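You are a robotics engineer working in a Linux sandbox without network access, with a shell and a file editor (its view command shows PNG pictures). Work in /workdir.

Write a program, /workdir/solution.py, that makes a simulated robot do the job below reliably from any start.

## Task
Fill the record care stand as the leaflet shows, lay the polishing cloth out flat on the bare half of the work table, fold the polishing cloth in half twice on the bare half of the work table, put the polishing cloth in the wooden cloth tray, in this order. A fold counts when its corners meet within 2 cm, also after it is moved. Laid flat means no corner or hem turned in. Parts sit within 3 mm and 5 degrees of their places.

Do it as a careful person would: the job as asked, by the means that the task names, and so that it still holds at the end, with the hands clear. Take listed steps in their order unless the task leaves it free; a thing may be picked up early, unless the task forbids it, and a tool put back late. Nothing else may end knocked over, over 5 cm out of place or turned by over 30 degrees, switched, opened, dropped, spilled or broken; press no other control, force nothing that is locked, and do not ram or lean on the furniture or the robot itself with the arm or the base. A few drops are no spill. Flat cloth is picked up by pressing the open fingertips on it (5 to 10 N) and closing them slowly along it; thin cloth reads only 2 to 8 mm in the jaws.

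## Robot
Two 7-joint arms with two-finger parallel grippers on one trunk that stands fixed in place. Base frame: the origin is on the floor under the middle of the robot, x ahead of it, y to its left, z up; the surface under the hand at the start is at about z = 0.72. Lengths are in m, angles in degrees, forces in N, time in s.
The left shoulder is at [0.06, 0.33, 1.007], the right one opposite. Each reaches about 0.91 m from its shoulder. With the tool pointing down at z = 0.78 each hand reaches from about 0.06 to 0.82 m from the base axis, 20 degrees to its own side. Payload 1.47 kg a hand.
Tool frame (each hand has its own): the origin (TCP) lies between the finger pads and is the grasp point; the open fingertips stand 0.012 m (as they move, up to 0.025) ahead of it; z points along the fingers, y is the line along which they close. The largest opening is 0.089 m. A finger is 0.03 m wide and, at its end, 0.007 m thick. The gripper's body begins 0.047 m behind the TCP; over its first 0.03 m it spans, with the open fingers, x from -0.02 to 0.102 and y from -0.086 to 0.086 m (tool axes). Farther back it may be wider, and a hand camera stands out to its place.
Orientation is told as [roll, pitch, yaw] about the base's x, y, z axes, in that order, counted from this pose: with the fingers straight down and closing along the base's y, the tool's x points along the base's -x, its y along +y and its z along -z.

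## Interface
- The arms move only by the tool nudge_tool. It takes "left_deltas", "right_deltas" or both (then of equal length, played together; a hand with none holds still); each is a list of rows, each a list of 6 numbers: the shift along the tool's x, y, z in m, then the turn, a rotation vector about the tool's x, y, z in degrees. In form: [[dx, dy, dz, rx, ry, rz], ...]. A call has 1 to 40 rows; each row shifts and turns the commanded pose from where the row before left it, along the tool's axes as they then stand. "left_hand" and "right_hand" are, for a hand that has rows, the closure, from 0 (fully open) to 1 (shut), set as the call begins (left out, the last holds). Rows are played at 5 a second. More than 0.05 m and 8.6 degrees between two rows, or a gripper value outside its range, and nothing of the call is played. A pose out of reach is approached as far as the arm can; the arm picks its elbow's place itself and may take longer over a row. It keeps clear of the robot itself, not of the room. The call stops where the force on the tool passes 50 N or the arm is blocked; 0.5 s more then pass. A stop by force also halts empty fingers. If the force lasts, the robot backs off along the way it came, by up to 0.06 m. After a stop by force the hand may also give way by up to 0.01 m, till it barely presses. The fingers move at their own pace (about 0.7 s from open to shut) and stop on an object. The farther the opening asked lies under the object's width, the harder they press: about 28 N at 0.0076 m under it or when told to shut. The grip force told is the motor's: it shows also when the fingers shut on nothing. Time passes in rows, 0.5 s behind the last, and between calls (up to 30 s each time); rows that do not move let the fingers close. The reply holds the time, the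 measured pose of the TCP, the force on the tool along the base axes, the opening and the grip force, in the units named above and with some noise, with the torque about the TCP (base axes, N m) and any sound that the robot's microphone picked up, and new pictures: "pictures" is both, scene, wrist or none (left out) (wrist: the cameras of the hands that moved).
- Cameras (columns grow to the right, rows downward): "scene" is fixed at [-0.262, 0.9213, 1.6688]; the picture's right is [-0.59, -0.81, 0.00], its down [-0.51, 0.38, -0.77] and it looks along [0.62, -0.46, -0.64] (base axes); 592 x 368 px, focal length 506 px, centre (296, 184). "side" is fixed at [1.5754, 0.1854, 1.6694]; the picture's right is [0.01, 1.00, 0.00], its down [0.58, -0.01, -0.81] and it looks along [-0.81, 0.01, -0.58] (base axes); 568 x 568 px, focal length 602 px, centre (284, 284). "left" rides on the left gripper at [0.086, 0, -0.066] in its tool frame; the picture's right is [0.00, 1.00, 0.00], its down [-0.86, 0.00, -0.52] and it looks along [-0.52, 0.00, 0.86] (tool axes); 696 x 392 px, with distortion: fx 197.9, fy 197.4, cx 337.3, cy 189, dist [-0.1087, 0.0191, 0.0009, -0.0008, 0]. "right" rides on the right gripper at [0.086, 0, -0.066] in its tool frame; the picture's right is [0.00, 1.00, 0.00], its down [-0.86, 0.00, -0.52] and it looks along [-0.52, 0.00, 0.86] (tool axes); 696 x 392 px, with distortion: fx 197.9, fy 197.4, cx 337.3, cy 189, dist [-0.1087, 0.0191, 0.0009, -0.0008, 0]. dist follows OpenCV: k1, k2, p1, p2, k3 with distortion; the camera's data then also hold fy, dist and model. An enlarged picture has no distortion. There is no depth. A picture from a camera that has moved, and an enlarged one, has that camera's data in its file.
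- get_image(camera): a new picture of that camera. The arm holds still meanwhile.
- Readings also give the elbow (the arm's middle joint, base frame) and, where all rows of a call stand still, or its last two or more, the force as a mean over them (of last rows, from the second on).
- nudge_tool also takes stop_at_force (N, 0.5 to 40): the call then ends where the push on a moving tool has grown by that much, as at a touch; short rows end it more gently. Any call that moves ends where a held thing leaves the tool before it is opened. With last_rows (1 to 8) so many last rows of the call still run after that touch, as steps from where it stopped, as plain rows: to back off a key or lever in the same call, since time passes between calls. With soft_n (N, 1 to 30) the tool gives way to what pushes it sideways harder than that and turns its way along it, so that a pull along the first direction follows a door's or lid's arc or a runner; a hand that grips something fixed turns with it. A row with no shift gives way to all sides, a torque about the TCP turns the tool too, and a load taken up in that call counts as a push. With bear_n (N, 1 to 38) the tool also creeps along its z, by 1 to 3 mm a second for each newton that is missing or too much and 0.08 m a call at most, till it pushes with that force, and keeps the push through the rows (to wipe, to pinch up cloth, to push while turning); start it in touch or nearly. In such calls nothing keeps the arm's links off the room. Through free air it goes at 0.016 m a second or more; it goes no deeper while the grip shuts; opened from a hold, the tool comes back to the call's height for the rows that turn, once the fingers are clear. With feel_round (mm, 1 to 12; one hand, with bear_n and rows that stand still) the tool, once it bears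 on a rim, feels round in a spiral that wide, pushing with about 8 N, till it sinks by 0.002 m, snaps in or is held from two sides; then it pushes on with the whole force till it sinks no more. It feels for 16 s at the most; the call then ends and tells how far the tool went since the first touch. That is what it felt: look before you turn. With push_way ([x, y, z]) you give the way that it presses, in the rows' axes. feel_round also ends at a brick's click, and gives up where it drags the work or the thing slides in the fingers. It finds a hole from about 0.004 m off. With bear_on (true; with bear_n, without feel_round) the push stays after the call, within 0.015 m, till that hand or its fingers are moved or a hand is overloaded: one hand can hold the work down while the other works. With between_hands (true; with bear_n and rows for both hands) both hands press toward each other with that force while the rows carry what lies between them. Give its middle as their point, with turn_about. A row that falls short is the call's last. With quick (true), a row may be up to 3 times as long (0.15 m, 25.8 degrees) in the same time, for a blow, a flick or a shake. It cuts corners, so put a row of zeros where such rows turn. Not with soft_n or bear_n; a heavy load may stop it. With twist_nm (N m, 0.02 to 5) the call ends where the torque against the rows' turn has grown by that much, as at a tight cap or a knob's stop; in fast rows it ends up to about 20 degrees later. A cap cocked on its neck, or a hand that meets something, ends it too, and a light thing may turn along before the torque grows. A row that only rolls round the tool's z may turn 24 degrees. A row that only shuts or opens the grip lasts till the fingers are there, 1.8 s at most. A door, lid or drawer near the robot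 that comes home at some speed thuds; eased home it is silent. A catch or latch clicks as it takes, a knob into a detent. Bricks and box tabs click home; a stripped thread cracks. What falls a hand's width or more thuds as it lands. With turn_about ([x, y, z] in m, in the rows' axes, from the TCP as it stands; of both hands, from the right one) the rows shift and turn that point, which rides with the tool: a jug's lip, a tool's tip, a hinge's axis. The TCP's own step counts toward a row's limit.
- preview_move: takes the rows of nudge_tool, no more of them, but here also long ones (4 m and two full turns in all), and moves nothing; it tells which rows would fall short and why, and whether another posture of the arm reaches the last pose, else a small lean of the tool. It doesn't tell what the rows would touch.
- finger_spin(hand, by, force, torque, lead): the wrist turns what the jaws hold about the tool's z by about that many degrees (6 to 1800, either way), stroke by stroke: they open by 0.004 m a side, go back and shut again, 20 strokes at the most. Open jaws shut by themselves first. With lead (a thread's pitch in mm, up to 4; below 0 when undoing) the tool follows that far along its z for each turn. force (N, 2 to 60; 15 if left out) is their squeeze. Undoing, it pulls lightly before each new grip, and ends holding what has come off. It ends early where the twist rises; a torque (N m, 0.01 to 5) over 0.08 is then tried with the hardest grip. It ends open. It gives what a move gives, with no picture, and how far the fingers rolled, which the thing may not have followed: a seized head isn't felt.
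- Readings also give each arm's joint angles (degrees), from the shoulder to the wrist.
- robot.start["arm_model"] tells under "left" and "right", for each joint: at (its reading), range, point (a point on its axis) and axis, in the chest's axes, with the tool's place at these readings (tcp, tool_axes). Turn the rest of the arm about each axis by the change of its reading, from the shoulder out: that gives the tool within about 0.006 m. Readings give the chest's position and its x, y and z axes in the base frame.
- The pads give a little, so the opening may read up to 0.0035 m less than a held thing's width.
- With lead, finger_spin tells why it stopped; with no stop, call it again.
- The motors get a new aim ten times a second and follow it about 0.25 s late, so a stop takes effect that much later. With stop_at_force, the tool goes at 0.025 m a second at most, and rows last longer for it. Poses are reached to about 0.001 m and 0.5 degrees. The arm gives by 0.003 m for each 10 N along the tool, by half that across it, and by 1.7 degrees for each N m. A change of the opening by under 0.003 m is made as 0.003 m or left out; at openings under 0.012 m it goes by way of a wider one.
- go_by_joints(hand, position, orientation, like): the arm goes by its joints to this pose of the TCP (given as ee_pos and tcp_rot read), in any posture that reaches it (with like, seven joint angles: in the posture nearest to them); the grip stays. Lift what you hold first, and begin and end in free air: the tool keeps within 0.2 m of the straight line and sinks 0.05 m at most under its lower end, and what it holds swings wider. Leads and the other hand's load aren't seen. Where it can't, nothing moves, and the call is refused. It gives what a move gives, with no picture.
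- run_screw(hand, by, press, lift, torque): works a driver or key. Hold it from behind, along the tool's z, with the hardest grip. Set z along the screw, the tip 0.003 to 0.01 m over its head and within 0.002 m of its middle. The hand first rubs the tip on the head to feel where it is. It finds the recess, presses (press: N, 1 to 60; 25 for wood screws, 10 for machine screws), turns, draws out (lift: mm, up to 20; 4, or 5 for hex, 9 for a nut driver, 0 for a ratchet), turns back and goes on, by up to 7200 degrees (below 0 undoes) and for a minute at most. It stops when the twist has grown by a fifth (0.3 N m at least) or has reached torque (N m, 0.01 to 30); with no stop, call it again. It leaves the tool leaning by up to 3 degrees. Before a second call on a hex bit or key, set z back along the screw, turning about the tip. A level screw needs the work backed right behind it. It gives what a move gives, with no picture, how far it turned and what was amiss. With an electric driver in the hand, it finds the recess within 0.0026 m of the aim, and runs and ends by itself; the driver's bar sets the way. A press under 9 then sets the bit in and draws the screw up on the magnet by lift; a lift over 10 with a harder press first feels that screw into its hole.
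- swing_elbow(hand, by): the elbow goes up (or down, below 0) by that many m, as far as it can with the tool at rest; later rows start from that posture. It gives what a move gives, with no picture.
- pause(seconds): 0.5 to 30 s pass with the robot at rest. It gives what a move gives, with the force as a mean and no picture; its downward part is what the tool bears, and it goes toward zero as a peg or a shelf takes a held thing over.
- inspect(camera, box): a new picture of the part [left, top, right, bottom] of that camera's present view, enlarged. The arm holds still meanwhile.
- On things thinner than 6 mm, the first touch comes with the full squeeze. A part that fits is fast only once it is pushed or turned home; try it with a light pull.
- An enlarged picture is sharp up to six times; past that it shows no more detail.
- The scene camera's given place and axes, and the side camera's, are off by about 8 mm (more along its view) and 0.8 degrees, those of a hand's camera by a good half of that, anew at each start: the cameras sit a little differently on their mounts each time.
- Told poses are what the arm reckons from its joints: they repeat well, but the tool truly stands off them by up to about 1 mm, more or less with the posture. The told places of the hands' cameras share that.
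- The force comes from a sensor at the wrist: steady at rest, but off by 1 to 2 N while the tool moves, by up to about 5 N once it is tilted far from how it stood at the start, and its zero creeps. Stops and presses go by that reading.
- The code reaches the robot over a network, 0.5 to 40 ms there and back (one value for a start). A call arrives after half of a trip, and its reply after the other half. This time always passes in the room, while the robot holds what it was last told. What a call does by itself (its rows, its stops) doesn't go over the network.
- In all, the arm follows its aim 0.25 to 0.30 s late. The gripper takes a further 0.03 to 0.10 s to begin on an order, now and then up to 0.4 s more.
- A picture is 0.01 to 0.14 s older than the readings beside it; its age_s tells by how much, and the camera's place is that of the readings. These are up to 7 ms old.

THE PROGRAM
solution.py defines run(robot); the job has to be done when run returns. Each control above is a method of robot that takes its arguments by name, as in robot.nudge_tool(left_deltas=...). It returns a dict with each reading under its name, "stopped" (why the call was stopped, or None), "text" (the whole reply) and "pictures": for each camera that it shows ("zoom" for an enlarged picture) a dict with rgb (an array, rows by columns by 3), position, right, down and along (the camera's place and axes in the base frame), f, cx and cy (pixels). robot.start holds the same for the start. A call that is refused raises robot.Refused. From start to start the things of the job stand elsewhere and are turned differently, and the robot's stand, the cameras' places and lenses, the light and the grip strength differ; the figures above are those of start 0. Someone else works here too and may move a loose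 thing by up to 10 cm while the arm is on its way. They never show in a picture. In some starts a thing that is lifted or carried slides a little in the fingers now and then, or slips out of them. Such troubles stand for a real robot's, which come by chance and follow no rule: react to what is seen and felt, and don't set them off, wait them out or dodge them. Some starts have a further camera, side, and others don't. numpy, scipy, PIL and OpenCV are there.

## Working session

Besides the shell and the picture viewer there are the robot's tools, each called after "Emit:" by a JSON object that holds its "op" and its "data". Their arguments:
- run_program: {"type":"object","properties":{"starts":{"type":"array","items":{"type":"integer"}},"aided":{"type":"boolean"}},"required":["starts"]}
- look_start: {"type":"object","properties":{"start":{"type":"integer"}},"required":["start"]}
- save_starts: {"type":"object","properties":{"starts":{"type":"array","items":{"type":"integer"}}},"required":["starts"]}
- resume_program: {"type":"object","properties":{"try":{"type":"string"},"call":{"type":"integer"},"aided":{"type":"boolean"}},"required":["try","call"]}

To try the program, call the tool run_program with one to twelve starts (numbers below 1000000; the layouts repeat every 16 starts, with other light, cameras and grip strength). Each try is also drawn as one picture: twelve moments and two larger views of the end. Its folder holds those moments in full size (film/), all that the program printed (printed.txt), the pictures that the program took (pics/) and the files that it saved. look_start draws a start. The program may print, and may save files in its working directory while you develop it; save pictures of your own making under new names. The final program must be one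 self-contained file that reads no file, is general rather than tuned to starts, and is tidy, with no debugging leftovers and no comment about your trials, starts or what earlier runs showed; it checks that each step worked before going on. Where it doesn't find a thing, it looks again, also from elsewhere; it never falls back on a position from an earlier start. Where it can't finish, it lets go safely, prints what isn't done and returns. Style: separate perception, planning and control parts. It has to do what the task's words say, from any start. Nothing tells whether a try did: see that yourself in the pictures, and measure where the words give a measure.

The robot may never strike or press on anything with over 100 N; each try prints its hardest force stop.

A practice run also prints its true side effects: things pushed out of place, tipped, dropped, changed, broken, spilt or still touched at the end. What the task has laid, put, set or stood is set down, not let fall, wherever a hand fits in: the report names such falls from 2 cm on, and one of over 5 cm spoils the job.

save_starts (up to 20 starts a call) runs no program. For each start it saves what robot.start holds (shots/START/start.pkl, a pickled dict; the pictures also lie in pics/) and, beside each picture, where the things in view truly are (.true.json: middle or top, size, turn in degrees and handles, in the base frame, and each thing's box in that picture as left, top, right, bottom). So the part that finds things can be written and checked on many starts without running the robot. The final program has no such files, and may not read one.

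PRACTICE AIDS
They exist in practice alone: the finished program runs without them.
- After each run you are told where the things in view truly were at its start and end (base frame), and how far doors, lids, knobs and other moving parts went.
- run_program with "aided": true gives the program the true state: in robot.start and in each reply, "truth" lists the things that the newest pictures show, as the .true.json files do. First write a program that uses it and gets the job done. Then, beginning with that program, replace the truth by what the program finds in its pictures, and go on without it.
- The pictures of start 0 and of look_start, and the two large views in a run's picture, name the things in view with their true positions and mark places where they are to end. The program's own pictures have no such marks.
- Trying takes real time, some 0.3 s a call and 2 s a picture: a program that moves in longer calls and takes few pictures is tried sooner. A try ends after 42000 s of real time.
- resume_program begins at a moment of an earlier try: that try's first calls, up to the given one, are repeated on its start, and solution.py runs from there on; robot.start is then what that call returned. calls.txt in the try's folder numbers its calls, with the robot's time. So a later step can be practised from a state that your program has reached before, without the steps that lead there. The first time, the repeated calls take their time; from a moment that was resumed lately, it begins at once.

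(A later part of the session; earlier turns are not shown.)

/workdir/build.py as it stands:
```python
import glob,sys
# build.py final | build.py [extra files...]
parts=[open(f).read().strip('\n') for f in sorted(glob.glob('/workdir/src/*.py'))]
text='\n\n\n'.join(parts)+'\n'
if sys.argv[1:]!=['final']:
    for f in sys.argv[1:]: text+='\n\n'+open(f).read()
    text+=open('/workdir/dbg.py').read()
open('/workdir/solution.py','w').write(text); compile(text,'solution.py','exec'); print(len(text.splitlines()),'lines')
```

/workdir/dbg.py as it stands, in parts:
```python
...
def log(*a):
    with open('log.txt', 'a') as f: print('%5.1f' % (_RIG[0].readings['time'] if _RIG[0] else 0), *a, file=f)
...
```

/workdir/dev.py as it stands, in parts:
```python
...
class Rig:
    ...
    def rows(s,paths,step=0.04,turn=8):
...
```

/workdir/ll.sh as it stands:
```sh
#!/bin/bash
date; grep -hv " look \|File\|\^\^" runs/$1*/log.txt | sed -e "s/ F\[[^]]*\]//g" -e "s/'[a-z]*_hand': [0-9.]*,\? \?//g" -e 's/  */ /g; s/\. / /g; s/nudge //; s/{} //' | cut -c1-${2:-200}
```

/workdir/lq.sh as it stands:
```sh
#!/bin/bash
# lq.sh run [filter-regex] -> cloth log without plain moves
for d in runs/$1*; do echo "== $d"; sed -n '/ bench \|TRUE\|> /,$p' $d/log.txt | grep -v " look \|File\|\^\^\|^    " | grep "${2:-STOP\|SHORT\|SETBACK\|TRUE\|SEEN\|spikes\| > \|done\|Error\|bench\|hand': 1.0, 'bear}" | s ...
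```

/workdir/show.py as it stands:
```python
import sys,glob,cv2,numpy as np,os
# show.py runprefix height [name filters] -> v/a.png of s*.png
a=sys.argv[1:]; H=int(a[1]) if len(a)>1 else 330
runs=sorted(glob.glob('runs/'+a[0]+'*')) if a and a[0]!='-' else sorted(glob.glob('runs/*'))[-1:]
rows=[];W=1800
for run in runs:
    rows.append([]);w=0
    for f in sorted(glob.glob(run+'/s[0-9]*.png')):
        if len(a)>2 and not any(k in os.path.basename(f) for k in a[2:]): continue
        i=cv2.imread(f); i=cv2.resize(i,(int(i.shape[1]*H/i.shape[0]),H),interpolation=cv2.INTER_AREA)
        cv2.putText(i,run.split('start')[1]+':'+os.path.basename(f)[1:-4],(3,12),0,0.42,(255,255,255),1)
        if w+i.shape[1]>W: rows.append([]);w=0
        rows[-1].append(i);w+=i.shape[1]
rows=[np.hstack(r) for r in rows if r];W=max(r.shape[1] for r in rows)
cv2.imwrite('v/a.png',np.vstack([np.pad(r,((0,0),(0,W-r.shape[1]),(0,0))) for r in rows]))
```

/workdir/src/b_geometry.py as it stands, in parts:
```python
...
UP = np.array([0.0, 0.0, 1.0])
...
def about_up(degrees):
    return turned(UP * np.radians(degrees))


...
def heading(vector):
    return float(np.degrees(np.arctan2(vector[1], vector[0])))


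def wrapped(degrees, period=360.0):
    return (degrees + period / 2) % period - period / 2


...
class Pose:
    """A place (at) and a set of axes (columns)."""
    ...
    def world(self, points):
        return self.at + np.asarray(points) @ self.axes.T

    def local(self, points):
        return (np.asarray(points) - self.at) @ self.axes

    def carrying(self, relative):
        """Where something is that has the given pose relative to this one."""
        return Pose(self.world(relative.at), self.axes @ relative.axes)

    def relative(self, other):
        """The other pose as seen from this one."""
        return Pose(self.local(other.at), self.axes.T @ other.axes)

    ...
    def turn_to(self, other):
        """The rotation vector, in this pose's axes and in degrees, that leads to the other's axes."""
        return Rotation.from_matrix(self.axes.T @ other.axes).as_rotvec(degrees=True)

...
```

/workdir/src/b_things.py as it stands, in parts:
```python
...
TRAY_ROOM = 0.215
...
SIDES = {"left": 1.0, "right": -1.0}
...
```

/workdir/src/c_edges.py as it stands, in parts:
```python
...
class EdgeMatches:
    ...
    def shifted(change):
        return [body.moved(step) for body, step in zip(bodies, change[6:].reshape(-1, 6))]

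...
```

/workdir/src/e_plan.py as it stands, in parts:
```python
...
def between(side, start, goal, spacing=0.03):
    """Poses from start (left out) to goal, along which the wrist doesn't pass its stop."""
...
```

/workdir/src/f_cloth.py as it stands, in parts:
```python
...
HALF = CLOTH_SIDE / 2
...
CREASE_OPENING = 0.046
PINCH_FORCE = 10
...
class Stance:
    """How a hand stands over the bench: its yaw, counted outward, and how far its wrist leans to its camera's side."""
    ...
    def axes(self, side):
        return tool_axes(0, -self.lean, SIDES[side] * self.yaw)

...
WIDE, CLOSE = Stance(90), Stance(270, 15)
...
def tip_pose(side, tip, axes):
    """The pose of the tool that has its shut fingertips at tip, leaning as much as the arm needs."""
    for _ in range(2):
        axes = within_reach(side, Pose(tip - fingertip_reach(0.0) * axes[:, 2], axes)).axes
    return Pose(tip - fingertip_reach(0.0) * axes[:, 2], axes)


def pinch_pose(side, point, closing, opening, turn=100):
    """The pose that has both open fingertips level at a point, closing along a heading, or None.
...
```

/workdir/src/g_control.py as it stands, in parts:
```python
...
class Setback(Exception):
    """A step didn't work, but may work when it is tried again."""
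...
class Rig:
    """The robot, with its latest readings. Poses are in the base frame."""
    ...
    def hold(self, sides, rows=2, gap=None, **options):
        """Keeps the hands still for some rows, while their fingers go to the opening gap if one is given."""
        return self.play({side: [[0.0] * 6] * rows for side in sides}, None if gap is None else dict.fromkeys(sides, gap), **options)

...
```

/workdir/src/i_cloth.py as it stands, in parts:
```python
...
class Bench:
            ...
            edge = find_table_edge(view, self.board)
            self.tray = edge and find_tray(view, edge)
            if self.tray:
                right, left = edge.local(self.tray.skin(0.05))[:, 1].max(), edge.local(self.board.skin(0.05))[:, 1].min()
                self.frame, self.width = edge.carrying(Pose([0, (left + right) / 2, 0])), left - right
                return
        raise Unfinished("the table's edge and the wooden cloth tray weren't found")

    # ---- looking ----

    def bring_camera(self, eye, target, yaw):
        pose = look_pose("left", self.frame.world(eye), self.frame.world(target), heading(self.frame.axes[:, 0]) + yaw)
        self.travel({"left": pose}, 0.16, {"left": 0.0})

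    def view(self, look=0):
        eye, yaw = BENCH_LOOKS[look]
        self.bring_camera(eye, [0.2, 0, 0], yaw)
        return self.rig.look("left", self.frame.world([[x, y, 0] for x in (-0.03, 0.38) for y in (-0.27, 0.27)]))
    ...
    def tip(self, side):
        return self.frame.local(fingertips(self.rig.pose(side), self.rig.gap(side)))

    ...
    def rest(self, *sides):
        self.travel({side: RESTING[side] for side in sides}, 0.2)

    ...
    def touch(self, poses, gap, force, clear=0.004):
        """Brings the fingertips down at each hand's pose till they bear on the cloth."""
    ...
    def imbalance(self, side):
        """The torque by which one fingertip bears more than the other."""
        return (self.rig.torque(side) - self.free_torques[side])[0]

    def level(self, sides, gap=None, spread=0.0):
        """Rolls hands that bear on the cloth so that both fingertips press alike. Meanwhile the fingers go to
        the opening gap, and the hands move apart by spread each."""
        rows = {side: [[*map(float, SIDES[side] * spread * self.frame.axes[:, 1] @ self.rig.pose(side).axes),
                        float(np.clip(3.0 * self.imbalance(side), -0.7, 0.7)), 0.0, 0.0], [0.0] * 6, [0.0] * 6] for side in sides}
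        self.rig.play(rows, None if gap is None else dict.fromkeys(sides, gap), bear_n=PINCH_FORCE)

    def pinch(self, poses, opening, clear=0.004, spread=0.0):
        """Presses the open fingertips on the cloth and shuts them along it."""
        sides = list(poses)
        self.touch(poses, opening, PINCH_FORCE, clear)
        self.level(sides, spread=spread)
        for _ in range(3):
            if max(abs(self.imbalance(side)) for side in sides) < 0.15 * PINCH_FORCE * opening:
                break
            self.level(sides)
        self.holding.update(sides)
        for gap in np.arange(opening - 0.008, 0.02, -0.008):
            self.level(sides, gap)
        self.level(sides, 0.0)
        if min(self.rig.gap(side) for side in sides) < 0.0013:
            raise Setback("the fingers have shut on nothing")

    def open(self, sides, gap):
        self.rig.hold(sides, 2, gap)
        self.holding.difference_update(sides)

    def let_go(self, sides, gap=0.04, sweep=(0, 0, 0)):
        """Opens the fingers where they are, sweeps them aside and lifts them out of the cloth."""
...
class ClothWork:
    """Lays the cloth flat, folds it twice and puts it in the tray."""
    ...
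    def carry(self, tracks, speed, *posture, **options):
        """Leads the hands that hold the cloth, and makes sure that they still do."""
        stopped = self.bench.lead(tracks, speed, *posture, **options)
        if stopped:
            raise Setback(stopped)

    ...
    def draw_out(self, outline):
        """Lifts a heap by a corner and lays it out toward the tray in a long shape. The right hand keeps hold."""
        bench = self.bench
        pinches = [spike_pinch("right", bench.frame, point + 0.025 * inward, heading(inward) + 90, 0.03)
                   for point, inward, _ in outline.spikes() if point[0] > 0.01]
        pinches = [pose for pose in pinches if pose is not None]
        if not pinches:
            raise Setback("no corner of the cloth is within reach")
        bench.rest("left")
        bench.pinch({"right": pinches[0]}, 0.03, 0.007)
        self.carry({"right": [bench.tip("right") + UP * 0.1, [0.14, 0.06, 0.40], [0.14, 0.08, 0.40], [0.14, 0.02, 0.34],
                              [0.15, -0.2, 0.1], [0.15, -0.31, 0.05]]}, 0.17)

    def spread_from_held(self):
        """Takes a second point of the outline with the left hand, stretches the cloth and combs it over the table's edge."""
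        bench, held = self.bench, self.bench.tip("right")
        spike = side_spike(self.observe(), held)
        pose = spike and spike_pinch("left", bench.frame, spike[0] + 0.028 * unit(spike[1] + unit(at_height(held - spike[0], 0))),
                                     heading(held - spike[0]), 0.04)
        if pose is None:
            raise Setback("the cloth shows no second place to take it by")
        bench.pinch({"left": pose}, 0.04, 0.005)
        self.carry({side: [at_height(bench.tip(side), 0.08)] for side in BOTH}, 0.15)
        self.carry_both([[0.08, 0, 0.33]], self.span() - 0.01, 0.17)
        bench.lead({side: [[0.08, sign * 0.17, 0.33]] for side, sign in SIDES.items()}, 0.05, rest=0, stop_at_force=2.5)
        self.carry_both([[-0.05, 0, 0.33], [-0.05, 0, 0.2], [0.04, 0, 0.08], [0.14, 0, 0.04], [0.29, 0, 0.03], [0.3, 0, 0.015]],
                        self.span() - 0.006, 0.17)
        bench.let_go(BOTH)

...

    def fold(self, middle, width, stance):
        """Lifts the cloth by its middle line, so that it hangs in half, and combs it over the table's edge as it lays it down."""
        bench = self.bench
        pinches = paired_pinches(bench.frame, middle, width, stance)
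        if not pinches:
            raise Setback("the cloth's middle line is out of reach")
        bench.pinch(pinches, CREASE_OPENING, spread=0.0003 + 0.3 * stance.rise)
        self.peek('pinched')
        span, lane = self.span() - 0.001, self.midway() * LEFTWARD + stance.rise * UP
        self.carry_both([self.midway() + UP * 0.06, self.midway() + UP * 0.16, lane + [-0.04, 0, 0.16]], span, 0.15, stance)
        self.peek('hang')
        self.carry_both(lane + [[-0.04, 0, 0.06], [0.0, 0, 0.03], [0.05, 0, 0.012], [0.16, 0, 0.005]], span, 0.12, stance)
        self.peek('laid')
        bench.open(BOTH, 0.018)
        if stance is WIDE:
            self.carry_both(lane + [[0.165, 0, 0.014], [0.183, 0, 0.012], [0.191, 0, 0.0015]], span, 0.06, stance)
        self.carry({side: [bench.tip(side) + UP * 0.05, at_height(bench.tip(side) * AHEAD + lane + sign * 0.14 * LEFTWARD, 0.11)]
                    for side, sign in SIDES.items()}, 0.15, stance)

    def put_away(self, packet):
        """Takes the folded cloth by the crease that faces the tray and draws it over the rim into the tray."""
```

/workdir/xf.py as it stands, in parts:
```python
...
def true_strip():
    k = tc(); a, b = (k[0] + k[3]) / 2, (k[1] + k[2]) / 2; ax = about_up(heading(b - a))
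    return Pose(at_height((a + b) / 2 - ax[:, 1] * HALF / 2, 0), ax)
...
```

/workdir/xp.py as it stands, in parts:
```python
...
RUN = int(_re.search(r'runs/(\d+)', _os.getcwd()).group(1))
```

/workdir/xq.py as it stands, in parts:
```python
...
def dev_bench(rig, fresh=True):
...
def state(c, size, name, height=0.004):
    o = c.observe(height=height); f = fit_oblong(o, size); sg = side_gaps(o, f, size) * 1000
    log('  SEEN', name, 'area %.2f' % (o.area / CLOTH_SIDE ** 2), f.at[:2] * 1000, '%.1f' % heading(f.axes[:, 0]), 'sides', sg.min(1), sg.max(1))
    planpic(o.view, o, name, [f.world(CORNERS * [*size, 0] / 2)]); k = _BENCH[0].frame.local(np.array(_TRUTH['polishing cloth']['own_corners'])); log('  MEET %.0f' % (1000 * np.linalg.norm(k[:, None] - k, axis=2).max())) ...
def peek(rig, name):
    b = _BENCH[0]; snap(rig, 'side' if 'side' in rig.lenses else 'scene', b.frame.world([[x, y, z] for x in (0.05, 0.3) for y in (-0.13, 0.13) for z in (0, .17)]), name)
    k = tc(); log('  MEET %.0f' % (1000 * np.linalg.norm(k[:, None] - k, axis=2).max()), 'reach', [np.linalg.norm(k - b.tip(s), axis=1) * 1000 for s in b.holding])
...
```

```bash
cd /workdir && python - <<'E'
import re
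p='src/i_cloth.py'; s=open(p).read()
s=s.replace('''    def level(self, sides, gap=None, spread=0.0):''','''    def level(self, sides, force, gap=None, spread=0.0):''')
s=s.replace('''dict.fromkeys(sides, gap), bear_n=PINCH_FORCE)''','''dict.fromkeys(sides, gap), bear_n=force)''')
s=s.replace('''    def pinch(self, poses, opening, clear=0.004, spread=0.0):''','''    def pinch(self, poses, opening, force=PINCH_FORCE, clear=0.004, spread=0.0):''')
s=s.replace('''        self.touch(poses, opening, PINCH_FORCE, clear)
        self.level(sides, spread=spread)
        for _ in range(3):
            if max(abs(self.imbalance(side)) for side in sides) < 0.15 * PINCH_FORCE * opening:
                break
            self.level(sides)
        self.holding.update(sides)
        for gap in np.arange(opening - 0.008, 0.02, -0.008):
            self.level(sides, gap)
        self.level(sides, 0.0)''','''        self.touch(poses, opening, force, clear)
        self.level(sides, force, spread=spread)
        for _ in range(3):
            if max(abs(self.imbalance(side)) for side in sides) < 0.15 * force * opening:
                break
            self.level(sides, force)
        self.holding.update(sides)
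        for gap in (*np.arange(opening - 0.008, 0.02, -0.008), 0.0):
            self.level(sides, force, gap)''')
s=s.replace('''bench.pinch({"right": pinches[0]}, 0.03, 0.007)''','''bench.pinch({"right": pinches[0]}, 0.03, clear=0.007)''')
s=s.replace('''bench.pinch({"left": pose}, 0.04, 0.005)''','''bench.pinch({"left": pose}, 0.04, clear=0.005)''')
s=s.replace('''    def fold(self, middle, width, stance):''','''    def fold(self, middle, width, stance, force):''')
s=s.replace('''bench.pinch(pinches, CREASE_OPENING, spread=0.0003 + 0.3 * stance.rise)''','''bench.pinch(pinches, CREASE_OPENING, force, spread=0.0003 + 0.3 * stance.rise)''')
s=s.replace('''    def put_away(self, packet):
        """Takes the folded cloth by the crease that faces the tray and draws it over the rim into the tray."""''','''    def put_away(self, packet):
        """Takes the folded cloth by its last crease, which its x points to, and draws it over the rim into the tray."""
        bench, tray = self.bench, self.bench.tray_lane()
        way = packet.axes[:, 0]
        pose = pinch_pose("right", bench.frame.world(packet.world([HALF / 2 - 0.012, 0, 0])), heading(bench.frame.axes @ way), 0.05, 30)
        if pose is None:
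            raise Setback("the folded cloth is out of reach")
        bench.rest("left")
        bench.touch({"right": pose}, 0.05, 4, 0.01)
        bench.holding.add("right")
        self.rig.hold(["right"], 3, 0.0, bear_n=4)
        self.peek('pinched')
        rim, end = -TRAY_ROOM / 2, HALF - TRAY_ROOM / 2 + 0.012
        self.carry({"right": [bench.tip("right") + 0.015 * way + UP * 0.03, *tray.world([[rim - 0.015, 0, 0.06], [rim + 0.03, 0, 0.06]])]}, 0.08)
        self.peek('rim')
        self.carry({"right": tray.world([[0, 0, 0.035], [end, 0, 0.02], [end + 0.003, 0, 0.012]])}, 0.08)
        self.peek('in')
        bench.let_go(["right"], 0.024)''')
s=s.replace('''    # ---- looking ----
''','''    def tray_lane(self):
        """The tray's middle, with x pointing from the bare strip into the tray."""
        tray = self.frame.relative(self.tray)
        return Pose(tray.at, about_up(wrapped(heading(tray.axes[:, 0]), 90) - 90))

    # ---- looking ----
''')
open(p,'w').write(s)
E
cat > e1.py <<'E'
def run(robot):
    rig = Rig(robot); b = dev_bench(rig, False)
    c = ClothWork(rig, b)
    off, force = {56: (0, 20), 57: (0.004, 20), 58: (-0.004, 20)}[RUN]
    c.peek('start')
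    if RUN == 56:
        for lean in (0, 4, 8, 12):
          for span in (0.11, 0.13, 0.15):
            st = Stance(270, lean); rows = {}
            for s, k in SIDES.items():
                g = tip_pose(s, b.frame.world([0.17, k * span / 2, 0.1]), b.frame.axes @ st.axes(s)); ps = [rig.pose(s), *between(s, rig.pose(s), g.shifted(k * 0.1 * b.frame.axes[:, 1]), 1.0), g]
                rows[s] = [[*map(float, p.local(q.at)), *map(float, p.turn_to(q))] for p, q in zip(ps, ps[1:])]
            n = max(map(len, rows.values()))
            r = robot.preview_move(**{s + '_deltas': [[0.0] * 6] * (n - len(v)) + v for s, v in rows.items()})
            log('  PREVIEW', lean, span, r['text'][:200].replace('\n', ' '))
    m = true_strip().carrying(Pose([off, 0, 0]))
    c.fold(m, HALF, CLOSE, force)
    state(c, (HALF, HALF), 'packet', 0.007)
E
python build.py xp.py xq.py xf.py e1.py; ls runs | tail -3; grep -n "" runs/047_start8/calls.txt | tail -8 | cut -c1-150
```

```text
2073 lines
053_start8
054_start8
055_start8
119:119 262.5 s nudge_tool
120:120 262.5 s inspect
121:121 263.7 s nudge_tool
122:122 265.5 s nudge_tool
123:123 267.4 s nudge_tool
124:124 274.8 s nudge_tool
125:125 283.3 s nudge_tool
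126:126 283.4 s inspect
```

Emit:
{"op": "resume_program", "data": {"try": "047_start8", "call": 110, "aided": true}}

```text
start 8: the program ran to its end; ended at 285 s after 34 calls; force stops 0; side effects: none; picture: runs/056_start8/film.png
truly, at the start (base frame, m): record wash bottle middle [0.53, 0.565, 0.8], turned -90.0 degrees; stylus fluid vial middle [0.45, 0.385, 0.78], turned -90.0 degrees; record weight middle [0.525, 0.48, 0.766], turned -90.0 degrees; single adaptor middle [0.448, 0.446, 0.754], turned -90.0 degrees; velvet record brush middle [0.447, 0.546, 0.763], turned -86.0 degrees; bubble level middle [0.52, 0.395, 0.757], turned -90.0 degrees; polishing cloth middle [0.554, 0.185, 0.742], its own corners [[0.574, 0.163, 0.721], [0.636, 0.118, 0.725], [0.55, 0.224, 0.721], [0.448, 0.206, 0.721]], 21% lying open; bare half of the work table top [0.65, 0.41, 0.72], turned -90.0 degrees; tray top [0.509, -0.18, 0.725], turned -92.0 degrees; wooden cloth tray middle [0.509, -0.18, 0.731], turned -92.0 degrees; cream care board middle [0.565, 0.48, 0.734], turned -90.0 degrees
truly, at the end (base frame, m): record wash bottle middle [0.53, 0.565, 0.8], turned -90.0 degrees; stylus fluid vial middle [0.45, 0.385, 0.78], turned -90.0 degrees; record weight middle [0.525, 0.48, 0.766], turned -90.0 degrees; single adaptor middle [0.448, 0.446, 0.754], turned -90.0 degrees; velvet record brush middle [0.447, 0.546, 0.763], turned -86.0 degrees; bubble level middle [0.52, 0.395, 0.757], turned -90.0 degrees; polishing cloth middle [0.467, 0.139, 0.723], its own corners [[0.391, 0.208, 0.726], [0.406, 0.216, 0.721], [0.4, 0.225, 0.721], [0.394, 0.209, 0.722]], 26% lying open; bare half of the work table top [0.65, 0.41, 0.72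], turned -90.0 degrees; tray top [0.509, -0.18, 0.725], turned -92.0 degrees; wooden cloth tray middle [0.509, -0.18, 0.731], turned -92.0 degrees
truly, parts that move: badge die slide slides from 0 (shut) to 100 (open) mm: 0 at the start, 0 to 0 on the way, 0 at the end; badge press plunger slides from 0 (shut) to 31 (open) mm: -0 at the start, -0 to -0 on the way, -0 at the end
```

Emit:
{"op": "resume_program", "data": {"try": "047_start8", "call": 110, "aided": true}}

```text
start 8: the program ran to its end; ended at 290 s after 24 calls; force stops 0; side effects: none; picture: runs/057_start8/film.png
truly, at the start (base frame, m): record wash bottle middle [0.53, 0.565, 0.8], turned -90.0 degrees; stylus fluid vial middle [0.45, 0.385, 0.78], turned -90.0 degrees; record weight middle [0.525, 0.48, 0.766], turned -90.0 degrees; single adaptor middle [0.448, 0.446, 0.754], turned -90.0 degrees; velvet record brush middle [0.447, 0.546, 0.763], turned -86.0 degrees; bubble level middle [0.52, 0.395, 0.757], turned -90.0 degrees; polishing cloth middle [0.554, 0.185, 0.742], its own corners [[0.574, 0.163, 0.721], [0.636, 0.118, 0.725], [0.55, 0.224, 0.721], [0.448, 0.206, 0.721]], 21% lying open; bare half of the work table top [0.65, 0.41, 0.72], turned -90.0 degrees; tray top [0.509, -0.18, 0.725], turned -92.0 degrees; wooden cloth tray middle [0.509, -0.18, 0.731], turned -92.0 degrees; cream care board middle [0.565, 0.48, 0.734], turned -90.0 degrees
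truly, at the end (base frame, m): record wash bottle middle [0.53, 0.565, 0.8], turned -90.0 degrees; stylus fluid vial middle [0.45, 0.385, 0.78], turned -90.0 degrees; record weight middle [0.525, 0.48, 0.766], turned -90.0 degrees; single adaptor middle [0.448, 0.446, 0.754], turned -90.0 degrees; velvet record brush middle [0.447, 0.546, 0.763], turned -86.0 degrees; bubble level middle [0.52, 0.395, 0.757], turned -90.0 degrees; polishing cloth middle [0.474, 0.131, 0.724], its own corners [[0.391, 0.202, 0.726], [0.408, 0.2, 0.721], [0.391, 0.192, 0.721], [0.391, 0.201, 0.723]], 26% lying open; bare half of the work table top [0.65, 0.41, 0.72], turned -90.0 degrees; tray top [0.509, -0.18, 0.725], turned -92.0 degrees; wooden cloth tray middle [0.509, -0.18, 0.731], turned -92.0 degrees
truly, parts that move: badge die slide slides from 0 (shut) to 100 (open) mm: 0 at the start, 0 to 0 on the way, 0 at the end; badge press plunger slides from 0 (shut) to 31 (open) mm: -0 at the start, -0 to -0 on the way, -0 at the end
```

Emit:
{"op": "resume_program", "data": {"try": "047_start8", "call": 110, "aided": true}}

```text
start 8: the program ran to its end; ended at 287 s after 22 calls; force stops 0; side effects: none; picture: runs/058_start8/film.png
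truly, at the start (base frame, m): record wash bottle middle [0.53, 0.565, 0.8], turned -90.0 degrees; stylus fluid vial middle [0.45, 0.385, 0.78], turned -90.0 degrees; record weight middle [0.525, 0.48, 0.766], turned -90.0 degrees; single adaptor middle [0.448, 0.446, 0.754], turned -90.0 degrees; velvet record brush middle [0.447, 0.546, 0.763], turned -86.0 degrees; bubble level middle [0.52, 0.395, 0.757], turned -90.0 degrees; polishing cloth middle [0.554, 0.185, 0.742], its own corners [[0.574, 0.163, 0.721], [0.636, 0.118, 0.725], [0.55, 0.224, 0.721], [0.448, 0.206, 0.721]], 21% lying open; bare half of the work table top [0.65, 0.41, 0.72], turned -90.0 degrees; tray top [0.509, -0.18, 0.725], turned -92.0 degrees; wooden cloth tray middle [0.509, -0.18, 0.731], turned -92.0 degrees; cream care board middle [0.565, 0.48, 0.734], turned -90.0 degrees
truly, at the end (base frame, m): record wash bottle middle [0.53, 0.565, 0.8], turned -90.0 degrees; stylus fluid vial middle [0.45, 0.385, 0.78], turned -90.0 degrees; record weight middle [0.525, 0.48, 0.766], turned -90.0 degrees; single adaptor middle [0.448, 0.446, 0.754], turned -90.0 degrees; velvet record brush middle [0.447, 0.546, 0.763], turned -86.0 degrees; bubble level middle [0.52, 0.395, 0.757], turned -90.0 degrees; polishing cloth middle [0.464, 0.135, 0.725], its own corners [[0.415, 0.232, 0.722], [0.409, 0.217, 0.721], [0.362, 0.179, 0.721], [0.37, 0.185, 0.732]], 28% lying open; bare half of the work table top [0.65, 0.41, 0.72], turned -90.0 degrees; tray top [0.509, -0.18, 0.725], turned -92.0 degrees; wooden cloth tray middle [0.509, -0.18, 0.731], turned -92.0 degrees
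truly, parts that move: badge die slide slides from 0 (shut) to 100 (open) mm: 0 at the start, 0 to 0 on the way, 0 at the end; badge press plunger slides from 0 (shut) to 31 (open) mm: -0 at the start, -0 to -0 on the way, -0 at the end
```

```bash
cd /workdir; grep -h PREVIEW runs/056*/log.txt | cut -c1-200; for r in 056 057 058; do ./lq.sh $r "MEET\|LEVEL\|SEEN\|STOP\|Error\|done" 150; done; python show.py 05[678] 300
```

```text
234.7   PREVIEW 0 0.11 every row is in reach
234.7   PREVIEW 0 0.13 every row is in reach
234.7   PREVIEW 0 0.15 every row is in reach
234.7   PREVIEW 4 0.11 every row is in reach
234.7   PREVIEW 4 0.13 every row is in reach
234.7   PREVIEW 4 0.15 every row is in reach
234.7   PREVIEW 8 0.11 every row is in reach
234.7   PREVIEW 8 0.13 every row is in reach
234.7   PREVIEW 8 0.15 every row is in reach
234.7   PREVIEW 12 0.11 every row is in reach
234.7   PREVIEW 12 0.13 every row is in reach
234.7   PREVIEW 12 0.15 every row is in reach
== runs/056_start8
234.7 MEET 311 reach []
251.2 LEVEL l 111 gap 47.2 r -139 gap 46.1
252.9 LEVEL l 131 gap 47.2 r 20 gap 47.6
254.0 LEVEL l -106 gap 39.6 r 47 gap 40.0
255.2 LEVEL l -113 gap 31.6 r -38 gap 32.1
256.3 LEVEL l -69 gap 23.2 r 54 gap 23.7
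257.5 LEVEL l -19 gap 6.4 r -37 gap 2.8
261.5 MEET 46 reach [[143.2, 142.8, 146.7, 140.6]), [181.2, 174.3, 193.9, 181.7])]
265.5 MEET 19 reach [[142.7, 132.7, 140.5, 141 ]), [184.9, 180.7, 190.7, 183.5])]
285.2 SEEN packet area 0.26 [ 94.9 -12.1] 1.4 sides [ -1.6 -4.1 -1.3 -12.6] [2.4 2.8 1.8 2.4]
285.2 MEET 20
285.2 done real 399
== runs/057_start8
234.7 MEET 311 reach []
252.1 LEVEL l 235 gap 47.2 r -116 gap 46.8
253.3 LEVEL l 248 gap 47.6 r -86 gap 46.8
254.4 LEVEL l 278 gap 47.6 r -94 gap 47.2
255.6 LEVEL l 333 gap 48.0 r -81 gap 46.8
256.7 LEVEL l 281 gap 38.8 r -105 gap 38.8
257.9 LEVEL l 303 gap 31.2 r -34 gap 30.0
259.0 LEVEL l 296 gap 23.7 r 114 gap 19.2
260.8 LEVEL l 42 gap 3.6 r 152 gap 7.6
264.8 MEET 20 reach [[142.2, 134 , 150 , 147 ]), [184.5, 176.9, 187.2, 185.7])]
268.8 MEET 19 reach [[143.5, 127.5, 142.6, 143.4]), [184.7, 171.1, 178.8, 184.2])]
289.9 SEEN packet area 0.25 [101.4 -18.2] 3.3 sides [-2.5 -3.3 -4.5 -2.4] [0.2 5.8 0.6 3.8]
289.9 MEET 19
289.9 done real 390
== runs/058_start8
234.7 MEET 311 reach []
249.7 LEVEL l 352 gap 46.3 r -197 gap 47.6
251.3 LEVEL l 295 gap 46.1 r -64 gap 47.2
253.0 LEVEL l 118 gap 46.3 r -25 gap 47.6
254.7 LEVEL l -33 gap 40.0 r 11 gap 40.7
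256.3 LEVEL l -177 gap 31.2 r -66 gap 32.8
258.0 LEVEL l -183 gap 22.4 r 20 gap 23.7
259.3 LEVEL l 59 gap 6.0 r -67 gap 2.8
263.3 MEET 64 reach [[135.1, 142.3, 177.3, 171.7]), [180.4, 177.3, 193.5, 186.6])]
267.3 MEET 77 reach [[126.2, 127.3, 167.2, 158.4]), [185.6, 179.2, 193.4, 188 ])]
287.0 SEEN packet area 0.28 [103.5 -5.8] -6.5 sides [-30.7 -15.3 -3.2 -6 ] [5.3 5.5 3.3 6.1]
287.0 MEET 75
287.0 done real 396
```

View /workdir/v/a.png

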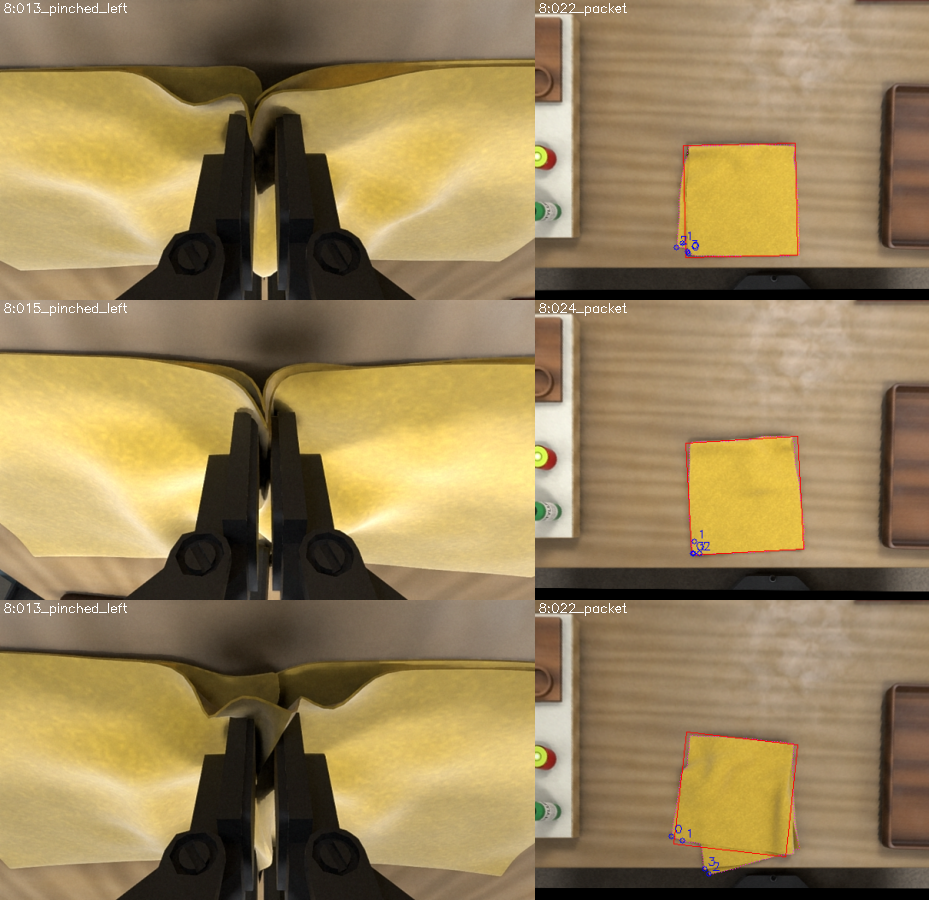

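```bash
cd /workdir && for r in 056 057 058; do ./ll.sh $r 230 | grep -v "LEVEL\|PREVIEW" | sed -n '4,26p'; done
```

```text
234.7 TRUE [[22, 49, 6], [331, 67, 2], [332, 68, 1], [21, 50, 1]] open 0.51 top 7 sides [ 5.2 309.5 1.7 311.5]
234.7 > fold
243.8 #2 40 l [547 258.2 781.5] [ -0.1 -14.8 -86.9] gap 46.3 g0 r [554.6 -4.1 780 ] [ 0.3 -14.7 92.9] gap 46.3 g0 
244.5 #3 1 l [546.9 257.9 781.5] [ 0 -14.8 -86.9] gap 46.3 g0 r [554.4 -4.5 779.9] [ 0.3 -14.7 92.9] gap 46.3 g0 
247.4 #4 12 l [547.6 182.8 749.9] [ 0 -14.8 -86.9] gap 46.3 g0 r [554.6 70.2 750.3] [ -0.3 -15.1 93.1] gap 46.3 g0 
249.1 #5 2 {'bear_n': 20} l [551.9 179.5 746.3] [ 0.5 -15.1 -87.1] gap 46.1 g2 r [555.7 75.2 747.2] [ -0.5 -15.3 93.3] gap 44.8 g2 
250.1 #6 2 {'bear_n': 20} l [552.2 179.3 746 ] [ 0.5 -15 -86.9] gap 47.2 g4 r [556.7 76.3 747.1] [ -0.6 -15 93.3] gap 45.6 g4 
251.2 #7 3 {'bear_n': 20} l [552.5 179.4 745.9] [ 0.5 -15 -87 ] gap 47.2 g4 r [557.2 76.2 747.2] [ -0.2 -15.5 93.2] gap 46.1 g4 
252.9 #8 3 {'bear_n': 20} l [553.6 179.3 745.8] [ 0.2 -15.1 -86.8] gap 47.2 g5 r [558.1 77.5 746.1] [ -0.1 -15.7 93.5] gap 47.6 g4 
254.0 #9 3 {'bear_n': 20} l [554.8 179.2 746.3] [ 0.2 -14.9 -87.1] gap 39.6 g5 r [559.8 78.2 746.2] [ -0.4 -15.5 93.3] gap 40.0 g4 
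255.2 #10 3 {'bear_n': 20} l [555.4 179.3 746.9] [ 0.5 -15.1 -87.1] gap 31.6 g3 r [559.7 78.5 746.1] [ -0.2 -15.5 93.2] gap 32.1 g6 
256.3 #11 3 {'bear_n': 20} l [555.4 179.1 747.3] [ 0.9 -14.8 -87.2] gap 23.2 g2 r [560 78 747.] [ -0.3 -15.5 93.4] gap 23.7 g4 
257.5 #12 3 {'bear_n': 20} l [554.5 179.3 748.1] [ 1 -15.1 -87.2] gap 6.4 g12 r [560 77.7 748.8] [ -0.4 -15.8 93.6] gap 2.8 g28 
257.5 TRUE [[46, 48, 6], [320, 65, 2], [323, 66, 1], [46, 49, 2]] open 0.44 top 27 sides [ 4.1 274.5 3.3 277.5]
261.5 #14 17 l [327 179.3 897.8] [ -1.3 -14.9 -89.4] gap 2.4 g28 r [326.8 77.3 893.9] [ 0.8 -14.3 89.7] gap 2.8 g28 
261.5 TRUE [[-66, 56, 16], [-22, 43, 14], [-53, 77, 17], [-60, 61, 19]] open 0.08 top 170 sides [ 8.4 45.9 46.1 17.6]
261.5 MEET 46 reach [array([143.2, 142.8, 146.7, 140.6]), array([181.2, 174.3, 193.9, 181.7])]
265.5 #16 17 l [530.6 177.8 753.4] [ 0.2 -15.1 -90.5] gap 2.4 g28 r [529.3 77.7 751.8] [ 0.3 -15 89.5] gap 2.8 g28 
265.5 TRUE [[23, 62, 6], [36, 69, 1], [31, 78, 1], [25, 62, 2]] open 0.24 top 28 sides [ 4.5 15.6 10.3 17.1]
265.5 MEET 19 reach [array([142.7, 132.7, 140.5, 141 ]), array([184.9, 180.7, 190.7, 183.5])]
266.7 #18 2 l [530.4 177.8 752.4] [ 0.2 -15.1 -90.5] gap 17.6 g0 r [529.3 77.7 751.8] [ 0.3 -15 89.5] gap 18.1 g0 
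269.2 #19 10 l [531.1 275 854.1] [ -0.3 -15 -90.3] gap 17.6 g0 r [528.6 -17.2 853.6] [ -0.2 -15 90.1] gap 18.1 g0 
276.6 #20 34 r [ 359.3 -359.1 1049.9] [ -0.1 -0.2 -50.4] gap 18.1 g0 
234.7 TRUE [[22, 49, 6], [331, 67, 2], [332, 68, 1], [21, 50, 1]] open 0.51 top 7 sides [ 5.2 309.5 1.7 311.5]
234.7 > fold
243.3 #2 40 l [550.7 257.9 780.8] [ -0.2 -14.8 -86.9] gap 46.3 g0 r [559 -3.3 780.8] [ 0.3 -14.7 92.9] gap 46.3 g0 
244.1 #3 1 l [550.9 257.7 781.3] [ -0.1 -14.8 -86.9] gap 46.3 g0 r [559 -4.1 780.3] [ 0.3 -14.7 92.9] gap 46.3 g0 
247.1 #4 12 l [552.3 183.2 750.7] [ -0.1 -14.8 -86.9] gap 46.3 g0 r [558.1 70.2 750.8] [ -0.2 -15 93 ] gap 46.3 g0 
249.0 #5 2 {'bear_n': 20} l [555.7 179.6 745.8] [ 0.4 -14.9 -87 ] gap 46.8 g1 r [559.6 75.4 747.1] [ -0.6 -15.2 93.2] gap 46.8 g2 
250.4 #6 2 {'bear_n': 20} l [556.1 179.2 745.5] [ 0.3 -14.6 -86.8] gap 47.2 g5 r [561.2 76.8 746.7] [ -0.5 -15.1 93 ] gap 47.6 g4 
252.1 #7 3 {'bear_n': 20} l [556.9 179.5 745.6] [ -0.5 -14.9 -86.6] gap 47.2 g5 r [561.4 76.8 746.8] [ -0.4 -15.5 93.3] gap 46.8 g4 
253.3 #8 3 {'bear_n': 20} l [557.1 179.3 745.3] [ -1 -14.9 -86.9] gap 47.6 g5 r [561.6 76.7 746.8] [ -0.2 -15.6 93.1] gap 46.8 g4 
254.4 #9 3 {'bear_n': 20} l [557.3 179.3 745.1] [ -1.6 -15 -86.8] gap 47.6 g5 r [561.6 76.8 746.7] [ -0.2 -15.6 93.2] gap 47.2 g4 
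255.6 #10 3 {'bear_n': 20} l [557.3 179.3 744.8] [ -2.3 -15 -86.8] gap 48.0 g6 r [562.4 77.2 746.7] [ 0.3 -15.2 93.3] gap 46.8 g5 
256.7 #11 3 {'bear_n': 20} l [556.6 179 745.7] [ -3.4 -14.8 -86.7] gap 38.8 g4 r [562.9 78 747.8] [ 0.5 -15.3 93.2] gap 38.8 g4 
257.9 #12 3 {'bear_n': 20} l [555.7 179.1 746.2] [ -4.1 -14.8 -86.7] gap 31.2 g5 r [562.6 77.9 748.6] [ 0.7 -15.6 93.4] gap 30.0 g2 
259.0 #13 3 {'bear_n': 20} l [555.4 179 746.6] [ -4.7 -15 -86.7] gap 23.7 g4 r [563.9 78.4 748.9] [ 0.5 -15.9 93.4] gap 19.2 g2 
260.8 #14 3 {'bear_n': 20} l [556.7 178.6 748.8] [ -4.6 -14.9 -86.9] gap 3.6 g28 r [564.4 78.6 749.2] [ 0.1 -15.6 93.3] gap 7.6 g21 
260.8 TRUE [[42, 46, 6], [310, 74, 2], [315, 74, 1], [42, 47, 2]] open 0.44 top 20 sides [ 4.1 269.4 5.1 274.2]
264.8 #16 17 l [328.5 180.5 897.1] [ -1.2 -15.4 -90 ] gap 3.2 g27 r [326.7 75.7 895.1] [ 1.3 -14.5 89.9] gap 2.8 g7 
264.8 TRUE [[-47, 59, 15], [-33, 56, 23], [-31, 52, 6], [-44, 54, 9]] open 0.06 top 167 sides [ 8.4 16.4 17.6 13.5]
264.8 MEET 20 reach [array([142.2, 134 , 150 , 147 ]), array([184.5, 176.9, 187.2, 185.7])]
268.8 #18 17 l [530.6 179.6 753.3] [ 0.3 -14.8 -90 ] gap 3.2 g27 r [531.6 79.9 756.3] [ 0.1 -15.3 89.7] gap 3.6 g28 
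268.8 TRUE [[21, 59, 7], [37, 56, 1], [20, 48, 1], [21, 58, 3]] open 0.24 top 24 sides [ 4.1 17.3 18.8 10.2]
268.8 MEET 19 reach [array([143.5, 127.5, 142.6, 143.4]), array([184.7, 171.1, 178.8, 184.2])]
271.3 #20 2 l [530.6 179.5 753.4] [ 0.3 -14.8 -90.1] gap 18.1 g0 r [533 80 758.1] [ 0.2 -15.3 89.7] gap 18.1 g0 
234.7 TRUE [[22, 49, 6], [331, 67, 2], [332, 68, 1], [21, 50, 1]] open 0.51 top 7 sides [ 5.2 309.5 1.7 311.5]
234.7 > fold
243.3 #2 40 l [542.8 257.1 781 ] [ -0.4 -14.8 -86.7] gap 46.3 g0 r [550 -4.7 779.5] [ 0.4 -15 92.8] gap 46.3 g0 
244.1 #3 1 l [543.1 257.3 781.4] [ -0.3 -14.8 -86.8] gap 46.3 g0 r [550.1 -5 779.9] [ 0.3 -15 92.8] gap 46.3 g0 
247.0 #4 12 l [543.2 182.9 749.9] [ 0.2 -14.9 -86.9] gap 46.3 g0 r [550 70 750.1] [ -0.1 -14.8 93.4] gap 46.3 g0 
248.5 #5 2 {'bear_n': 20} l [546.2 180 746.9] [ -0.2 -14.7 -86.8] gap 46.3 g3 r [551.4 75.1 746.9] [ -0.5 -15.2 93.6] gap 46.3 g2 
249.7 #6 3 {'bear_n': 20} l [546.9 180 746.8] [ -0.5 -14.9 -86.7] gap 46.3 g4 r [552.6 75.9 746.4] [ -0.3 -15 93.5] gap 47.6 g4 
251.3 #7 3 {'bear_n': 20} l [547.9 180.1 746.7] [ -1 -14.7 -86.8] gap 46.1 g4 r [553.7 76.7 746.3] [ -0.1 -14.9 93.3] gap 47.2 g5 
253.0 #8 3 {'bear_n': 20} l [548.3 178.7 745.4] [ -1.4 -14.9 -86.7] gap 46.3 g4 r [554.2 77.1 745.8] [ -0.1 -15 93.3] gap 47.6 g5 
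254.7 #9 3 {'bear_n': 20} l [550.5 178.8 745.7] [ -1.2 -14.8 -86.8] gap 40.0 g4 r [553.2 78 743.4] [ -0.1 -15.4 93.7] gap 40.7 g4 
256.3 #10 3 {'bear_n': 20} l [551.9 179.1 747 ] [ -0.7 -15.1 -86.9] gap 31.2 g3 r [554.2 78.1 744.8] [ 0 -15.2 93.5] gap 32.8 g7 
258.0 #11 3 {'bear_n': 20} l [552.3 179.2 747.7] [ -0.1 -14.9 -86.9] gap 22.4 g2 r [554.2 77.7 747 ] [ 0.1 -15.1 93.5] gap 23.7 g3 
259.3 #12 3 {'bear_n': 20} l [551.4 179.6 748.4] [ 0.1 -14.9 -87.1] gap 6.0 g7 r [555 77.8 748.8] [ -0.1 -15 93.4] gap 2.8 g28 
259.3 TRUE [[51, 58, 7], [319, 62, 1], [327, 60, 1], [50, 59, 2]] open 0.44 top 24 sides [ 5.2 268.1 8.2 277 ]
263.3 #14 17 l [325.9 180.5 897.6] [ -1.1 -15.1 -89.7] gap 2.0 g28 r [327.6 73.9 895 ] [ 1.2 -14.9 89.7] gap 2.8 g28 
263.3 TRUE [[-45, 60, 23], [-26, 44, 14], [-42, 17, -23], [-64, 13, -16]] open 0.08 top 171 sides [64 26.4 48.5 23.4]
263.3 MEET 64 reach [array([135.1, 142.3, 177.3, 171.7]), array([180.4, 177.3, 193.5, 186.6])]
267.3 #16 17 l [529.9 178.6 752.9] [ 0.1 -14.9 -90.6] gap 2.0 g28 r [531.6 78.5 754.5] [ -0.1 -15 89.6] gap 3.2 g28 
267.3 TRUE [[49, 85, 1], [41, 70, 1], [-7, 32, 1], [2, 37, 13]] open 0.25 top 26 sides [68.2 17 61.2 15.8]
267.3 MEET 77 reach [array([126.2, 127.3, 167.2, 158.4]), array([185.6, 179.2, 193.4, 188 ])]
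268.5 #18 2 l [529.8 178.6 752.9] [ 0.1 -14.9 -90.6] gap 18.1 g0 r [530.2 78.6 752.6] [ 0.1 -14.9 89.9] gap 18.3 g0 
271.1 #19 10 l [530 275.6 852.6] [ -0.4 -15.2 -89.9] gap 18.1 g0 r [529.8 -17.9 853.3] [ -0.1 -14.9 89.9] gap 18.3 g0 
278.4 #20 34 r [ 359.4 -360 1049.4] [ 0.3 0 -50 ] gap 18.3 g0 
```

```bash
cd /workdir; for r in 052 053 054; do ./lq.sh $r "MEET\|TRUE\|SEEN\|STOP\|Error\|done" 170; done; python show.py 05[34] 260
```

```text
== runs/052_start8
234.7 TRUE [[22, 49, 6], [331, 67, 2], [332, 68, 1], [21, 50, 1]] open 0.51 top 7 sides [ 5.2 309.5 1.7 311.5]
254.2 TRUE [[44, 50, 6], [322, 59, 2], [325, 60, 1], [44, 51, 1]] open 0.45 top 18 sides [ 5.1 278.1 3.3 281.1]
258.2 TRUE [[-54, 63, 19], [-37, 50, 17], [-40, 52, 13], [-49, 59, 17]] open 0.05 top 173 sides [ 6.7 21.5 5.4 12.1]
258.2 MEET 21 reach [[191.6, 184 , 188.3, 190.1]), [145 , 144 , 148.2, 145.7])]
262.2 TRUE [[19, 54, 8], [25, 49, 1], [22, 47, 2], [19, 54, 4]] open 0.25 top 22 sides [ 4 10.5 3.7 7.9]
262.2 MEET 10 reach [[184.7, 177.2, 178.1, 184.8]), [143.8, 137.4, 140 , 143.9])]
283.0 SEEN fold2 area 0.26 [ 97.3 -19.8] 3.0 sides [-2 -8 -4 -2.9] [0.7 0.8 5.8 0.3]
283.0 TRUE [[18, 54, 7], [25, 48, 1], [22, 46, 1], [19, 54, 4]] open 0.26 top 23 sides [ 3.2 11 3.6 9.1]
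283.0 MEET 11
286.2 done real 303
== runs/053_start8
215.6 TRUE [[20, -155, 6], [19, 158, 2], [18, 159, 1], [18, -155, 1]] open 0.51 top 6 sides [ 5.4 313 1.7 314 ]
232.1 TRUE [[21, -137, 6], [22, 139, 2], [22, 153, 1], [22, -150, 9]] open 0.46 top 25 sides [ 13.4 276 14 303.1]
234.9 TRUE [[34, -13, 10], [39, 10, 8], [84, 91, 1], [77, -79, 9]] open 0.18 top 172 sides [ 78.8 23.6 92.9 170.3]
234.9 MEET 170 reach [[160.2, 159.7, 179.8, 168.5])]
239.5 TRUE [[-63, 38, 14], [-55, 33, 12], [56, -21, 1], [-42, -83, -65]] open 0.15 top 174 sides [146 9.6 123.9 133.4]
239.5 MEET 146 reach [[161.6, 160.4, 185.1, 230.3])]
243.7 TRUE [[31, 55, 2], [18, 21, 1], [72, -9, 0], [-23, -23, -25]] open 0.26 top 41 sides [98.6 36.4 61.8 99.2]
243.7 MEET 99 reach [[163.3, 160.4, 100.2, 195.1])]
251.5 SEEN fold2 area 0.25 [ 91.5 -20.2] -8.1 sides [-29.4 -1.4 -12 -1.8] [ 6.7 21.4 19 9.6]
251.5 TRUE [[31, 55, 2], [18, 21, 1], [72, -9, 0], [-27, -20, -24]] open 0.26 top 41 sides [ 98.3 36.4 61.8 102.5]
251.5 MEET 102
254.7 done real 294
== runs/054_start8
215.6 TRUE [[20, -155, 6], [19, 158, 2], [18, 159, 1], [18, -155, 1]] open 0.51 top 6 sides [ 5.4 313 1.7 314 ]
236.4 TRUE [[13, -134, 6], [11, 134, 2], [9, 138, 1], [12, -135, 2]] open 0.44 top 32 sides [ 4.2 268 4.6 273 ]
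239.2 TRUE [[12, -14, 21], [38, 13, 16], [24, -10, 16], [24, -14, 15]] open 0.09 top 171 sides [13.4 37.8 26.9 4.1]
239.2 MEET 38 reach [[147.5, 143.6, 147.4, 148.7])]
243.8 TRUE [[-54, 36, 27], [-23, 5, 20], [-46, 22, 21], [-57, 24, 21]] open 0.09 top 176 sides [13.7 44.4 28.6 11.2]
243.8 MEET 44 reach [[149.2, 145.4, 148.7, 150.2])]
248.0 TRUE [[36, 34, 6], [37, 37, 1], [45, 59, 1], [33, 30, 4]] open 0.26 top 30 sides [ 5.4 5.9 23.4 31.5]
248.0 MEET 32 reach [[149 , 149.5, 154 , 150.1])]
255.8 SEEN fold2 area 0.27 [101.6 -37.3] -12.7 sides [ -4.9 -21.9 -5.4 -3.3] [1 2.3 3.7 2.4]
255.8 TRUE [[35, 34, 7], [37, 37, 1], [44, 59, 1], [33, 30, 3]] open 0.27 top 25 sides [ 6 7 23.1 31.1]
255.8 MEET 31
259.0 done real 416
```

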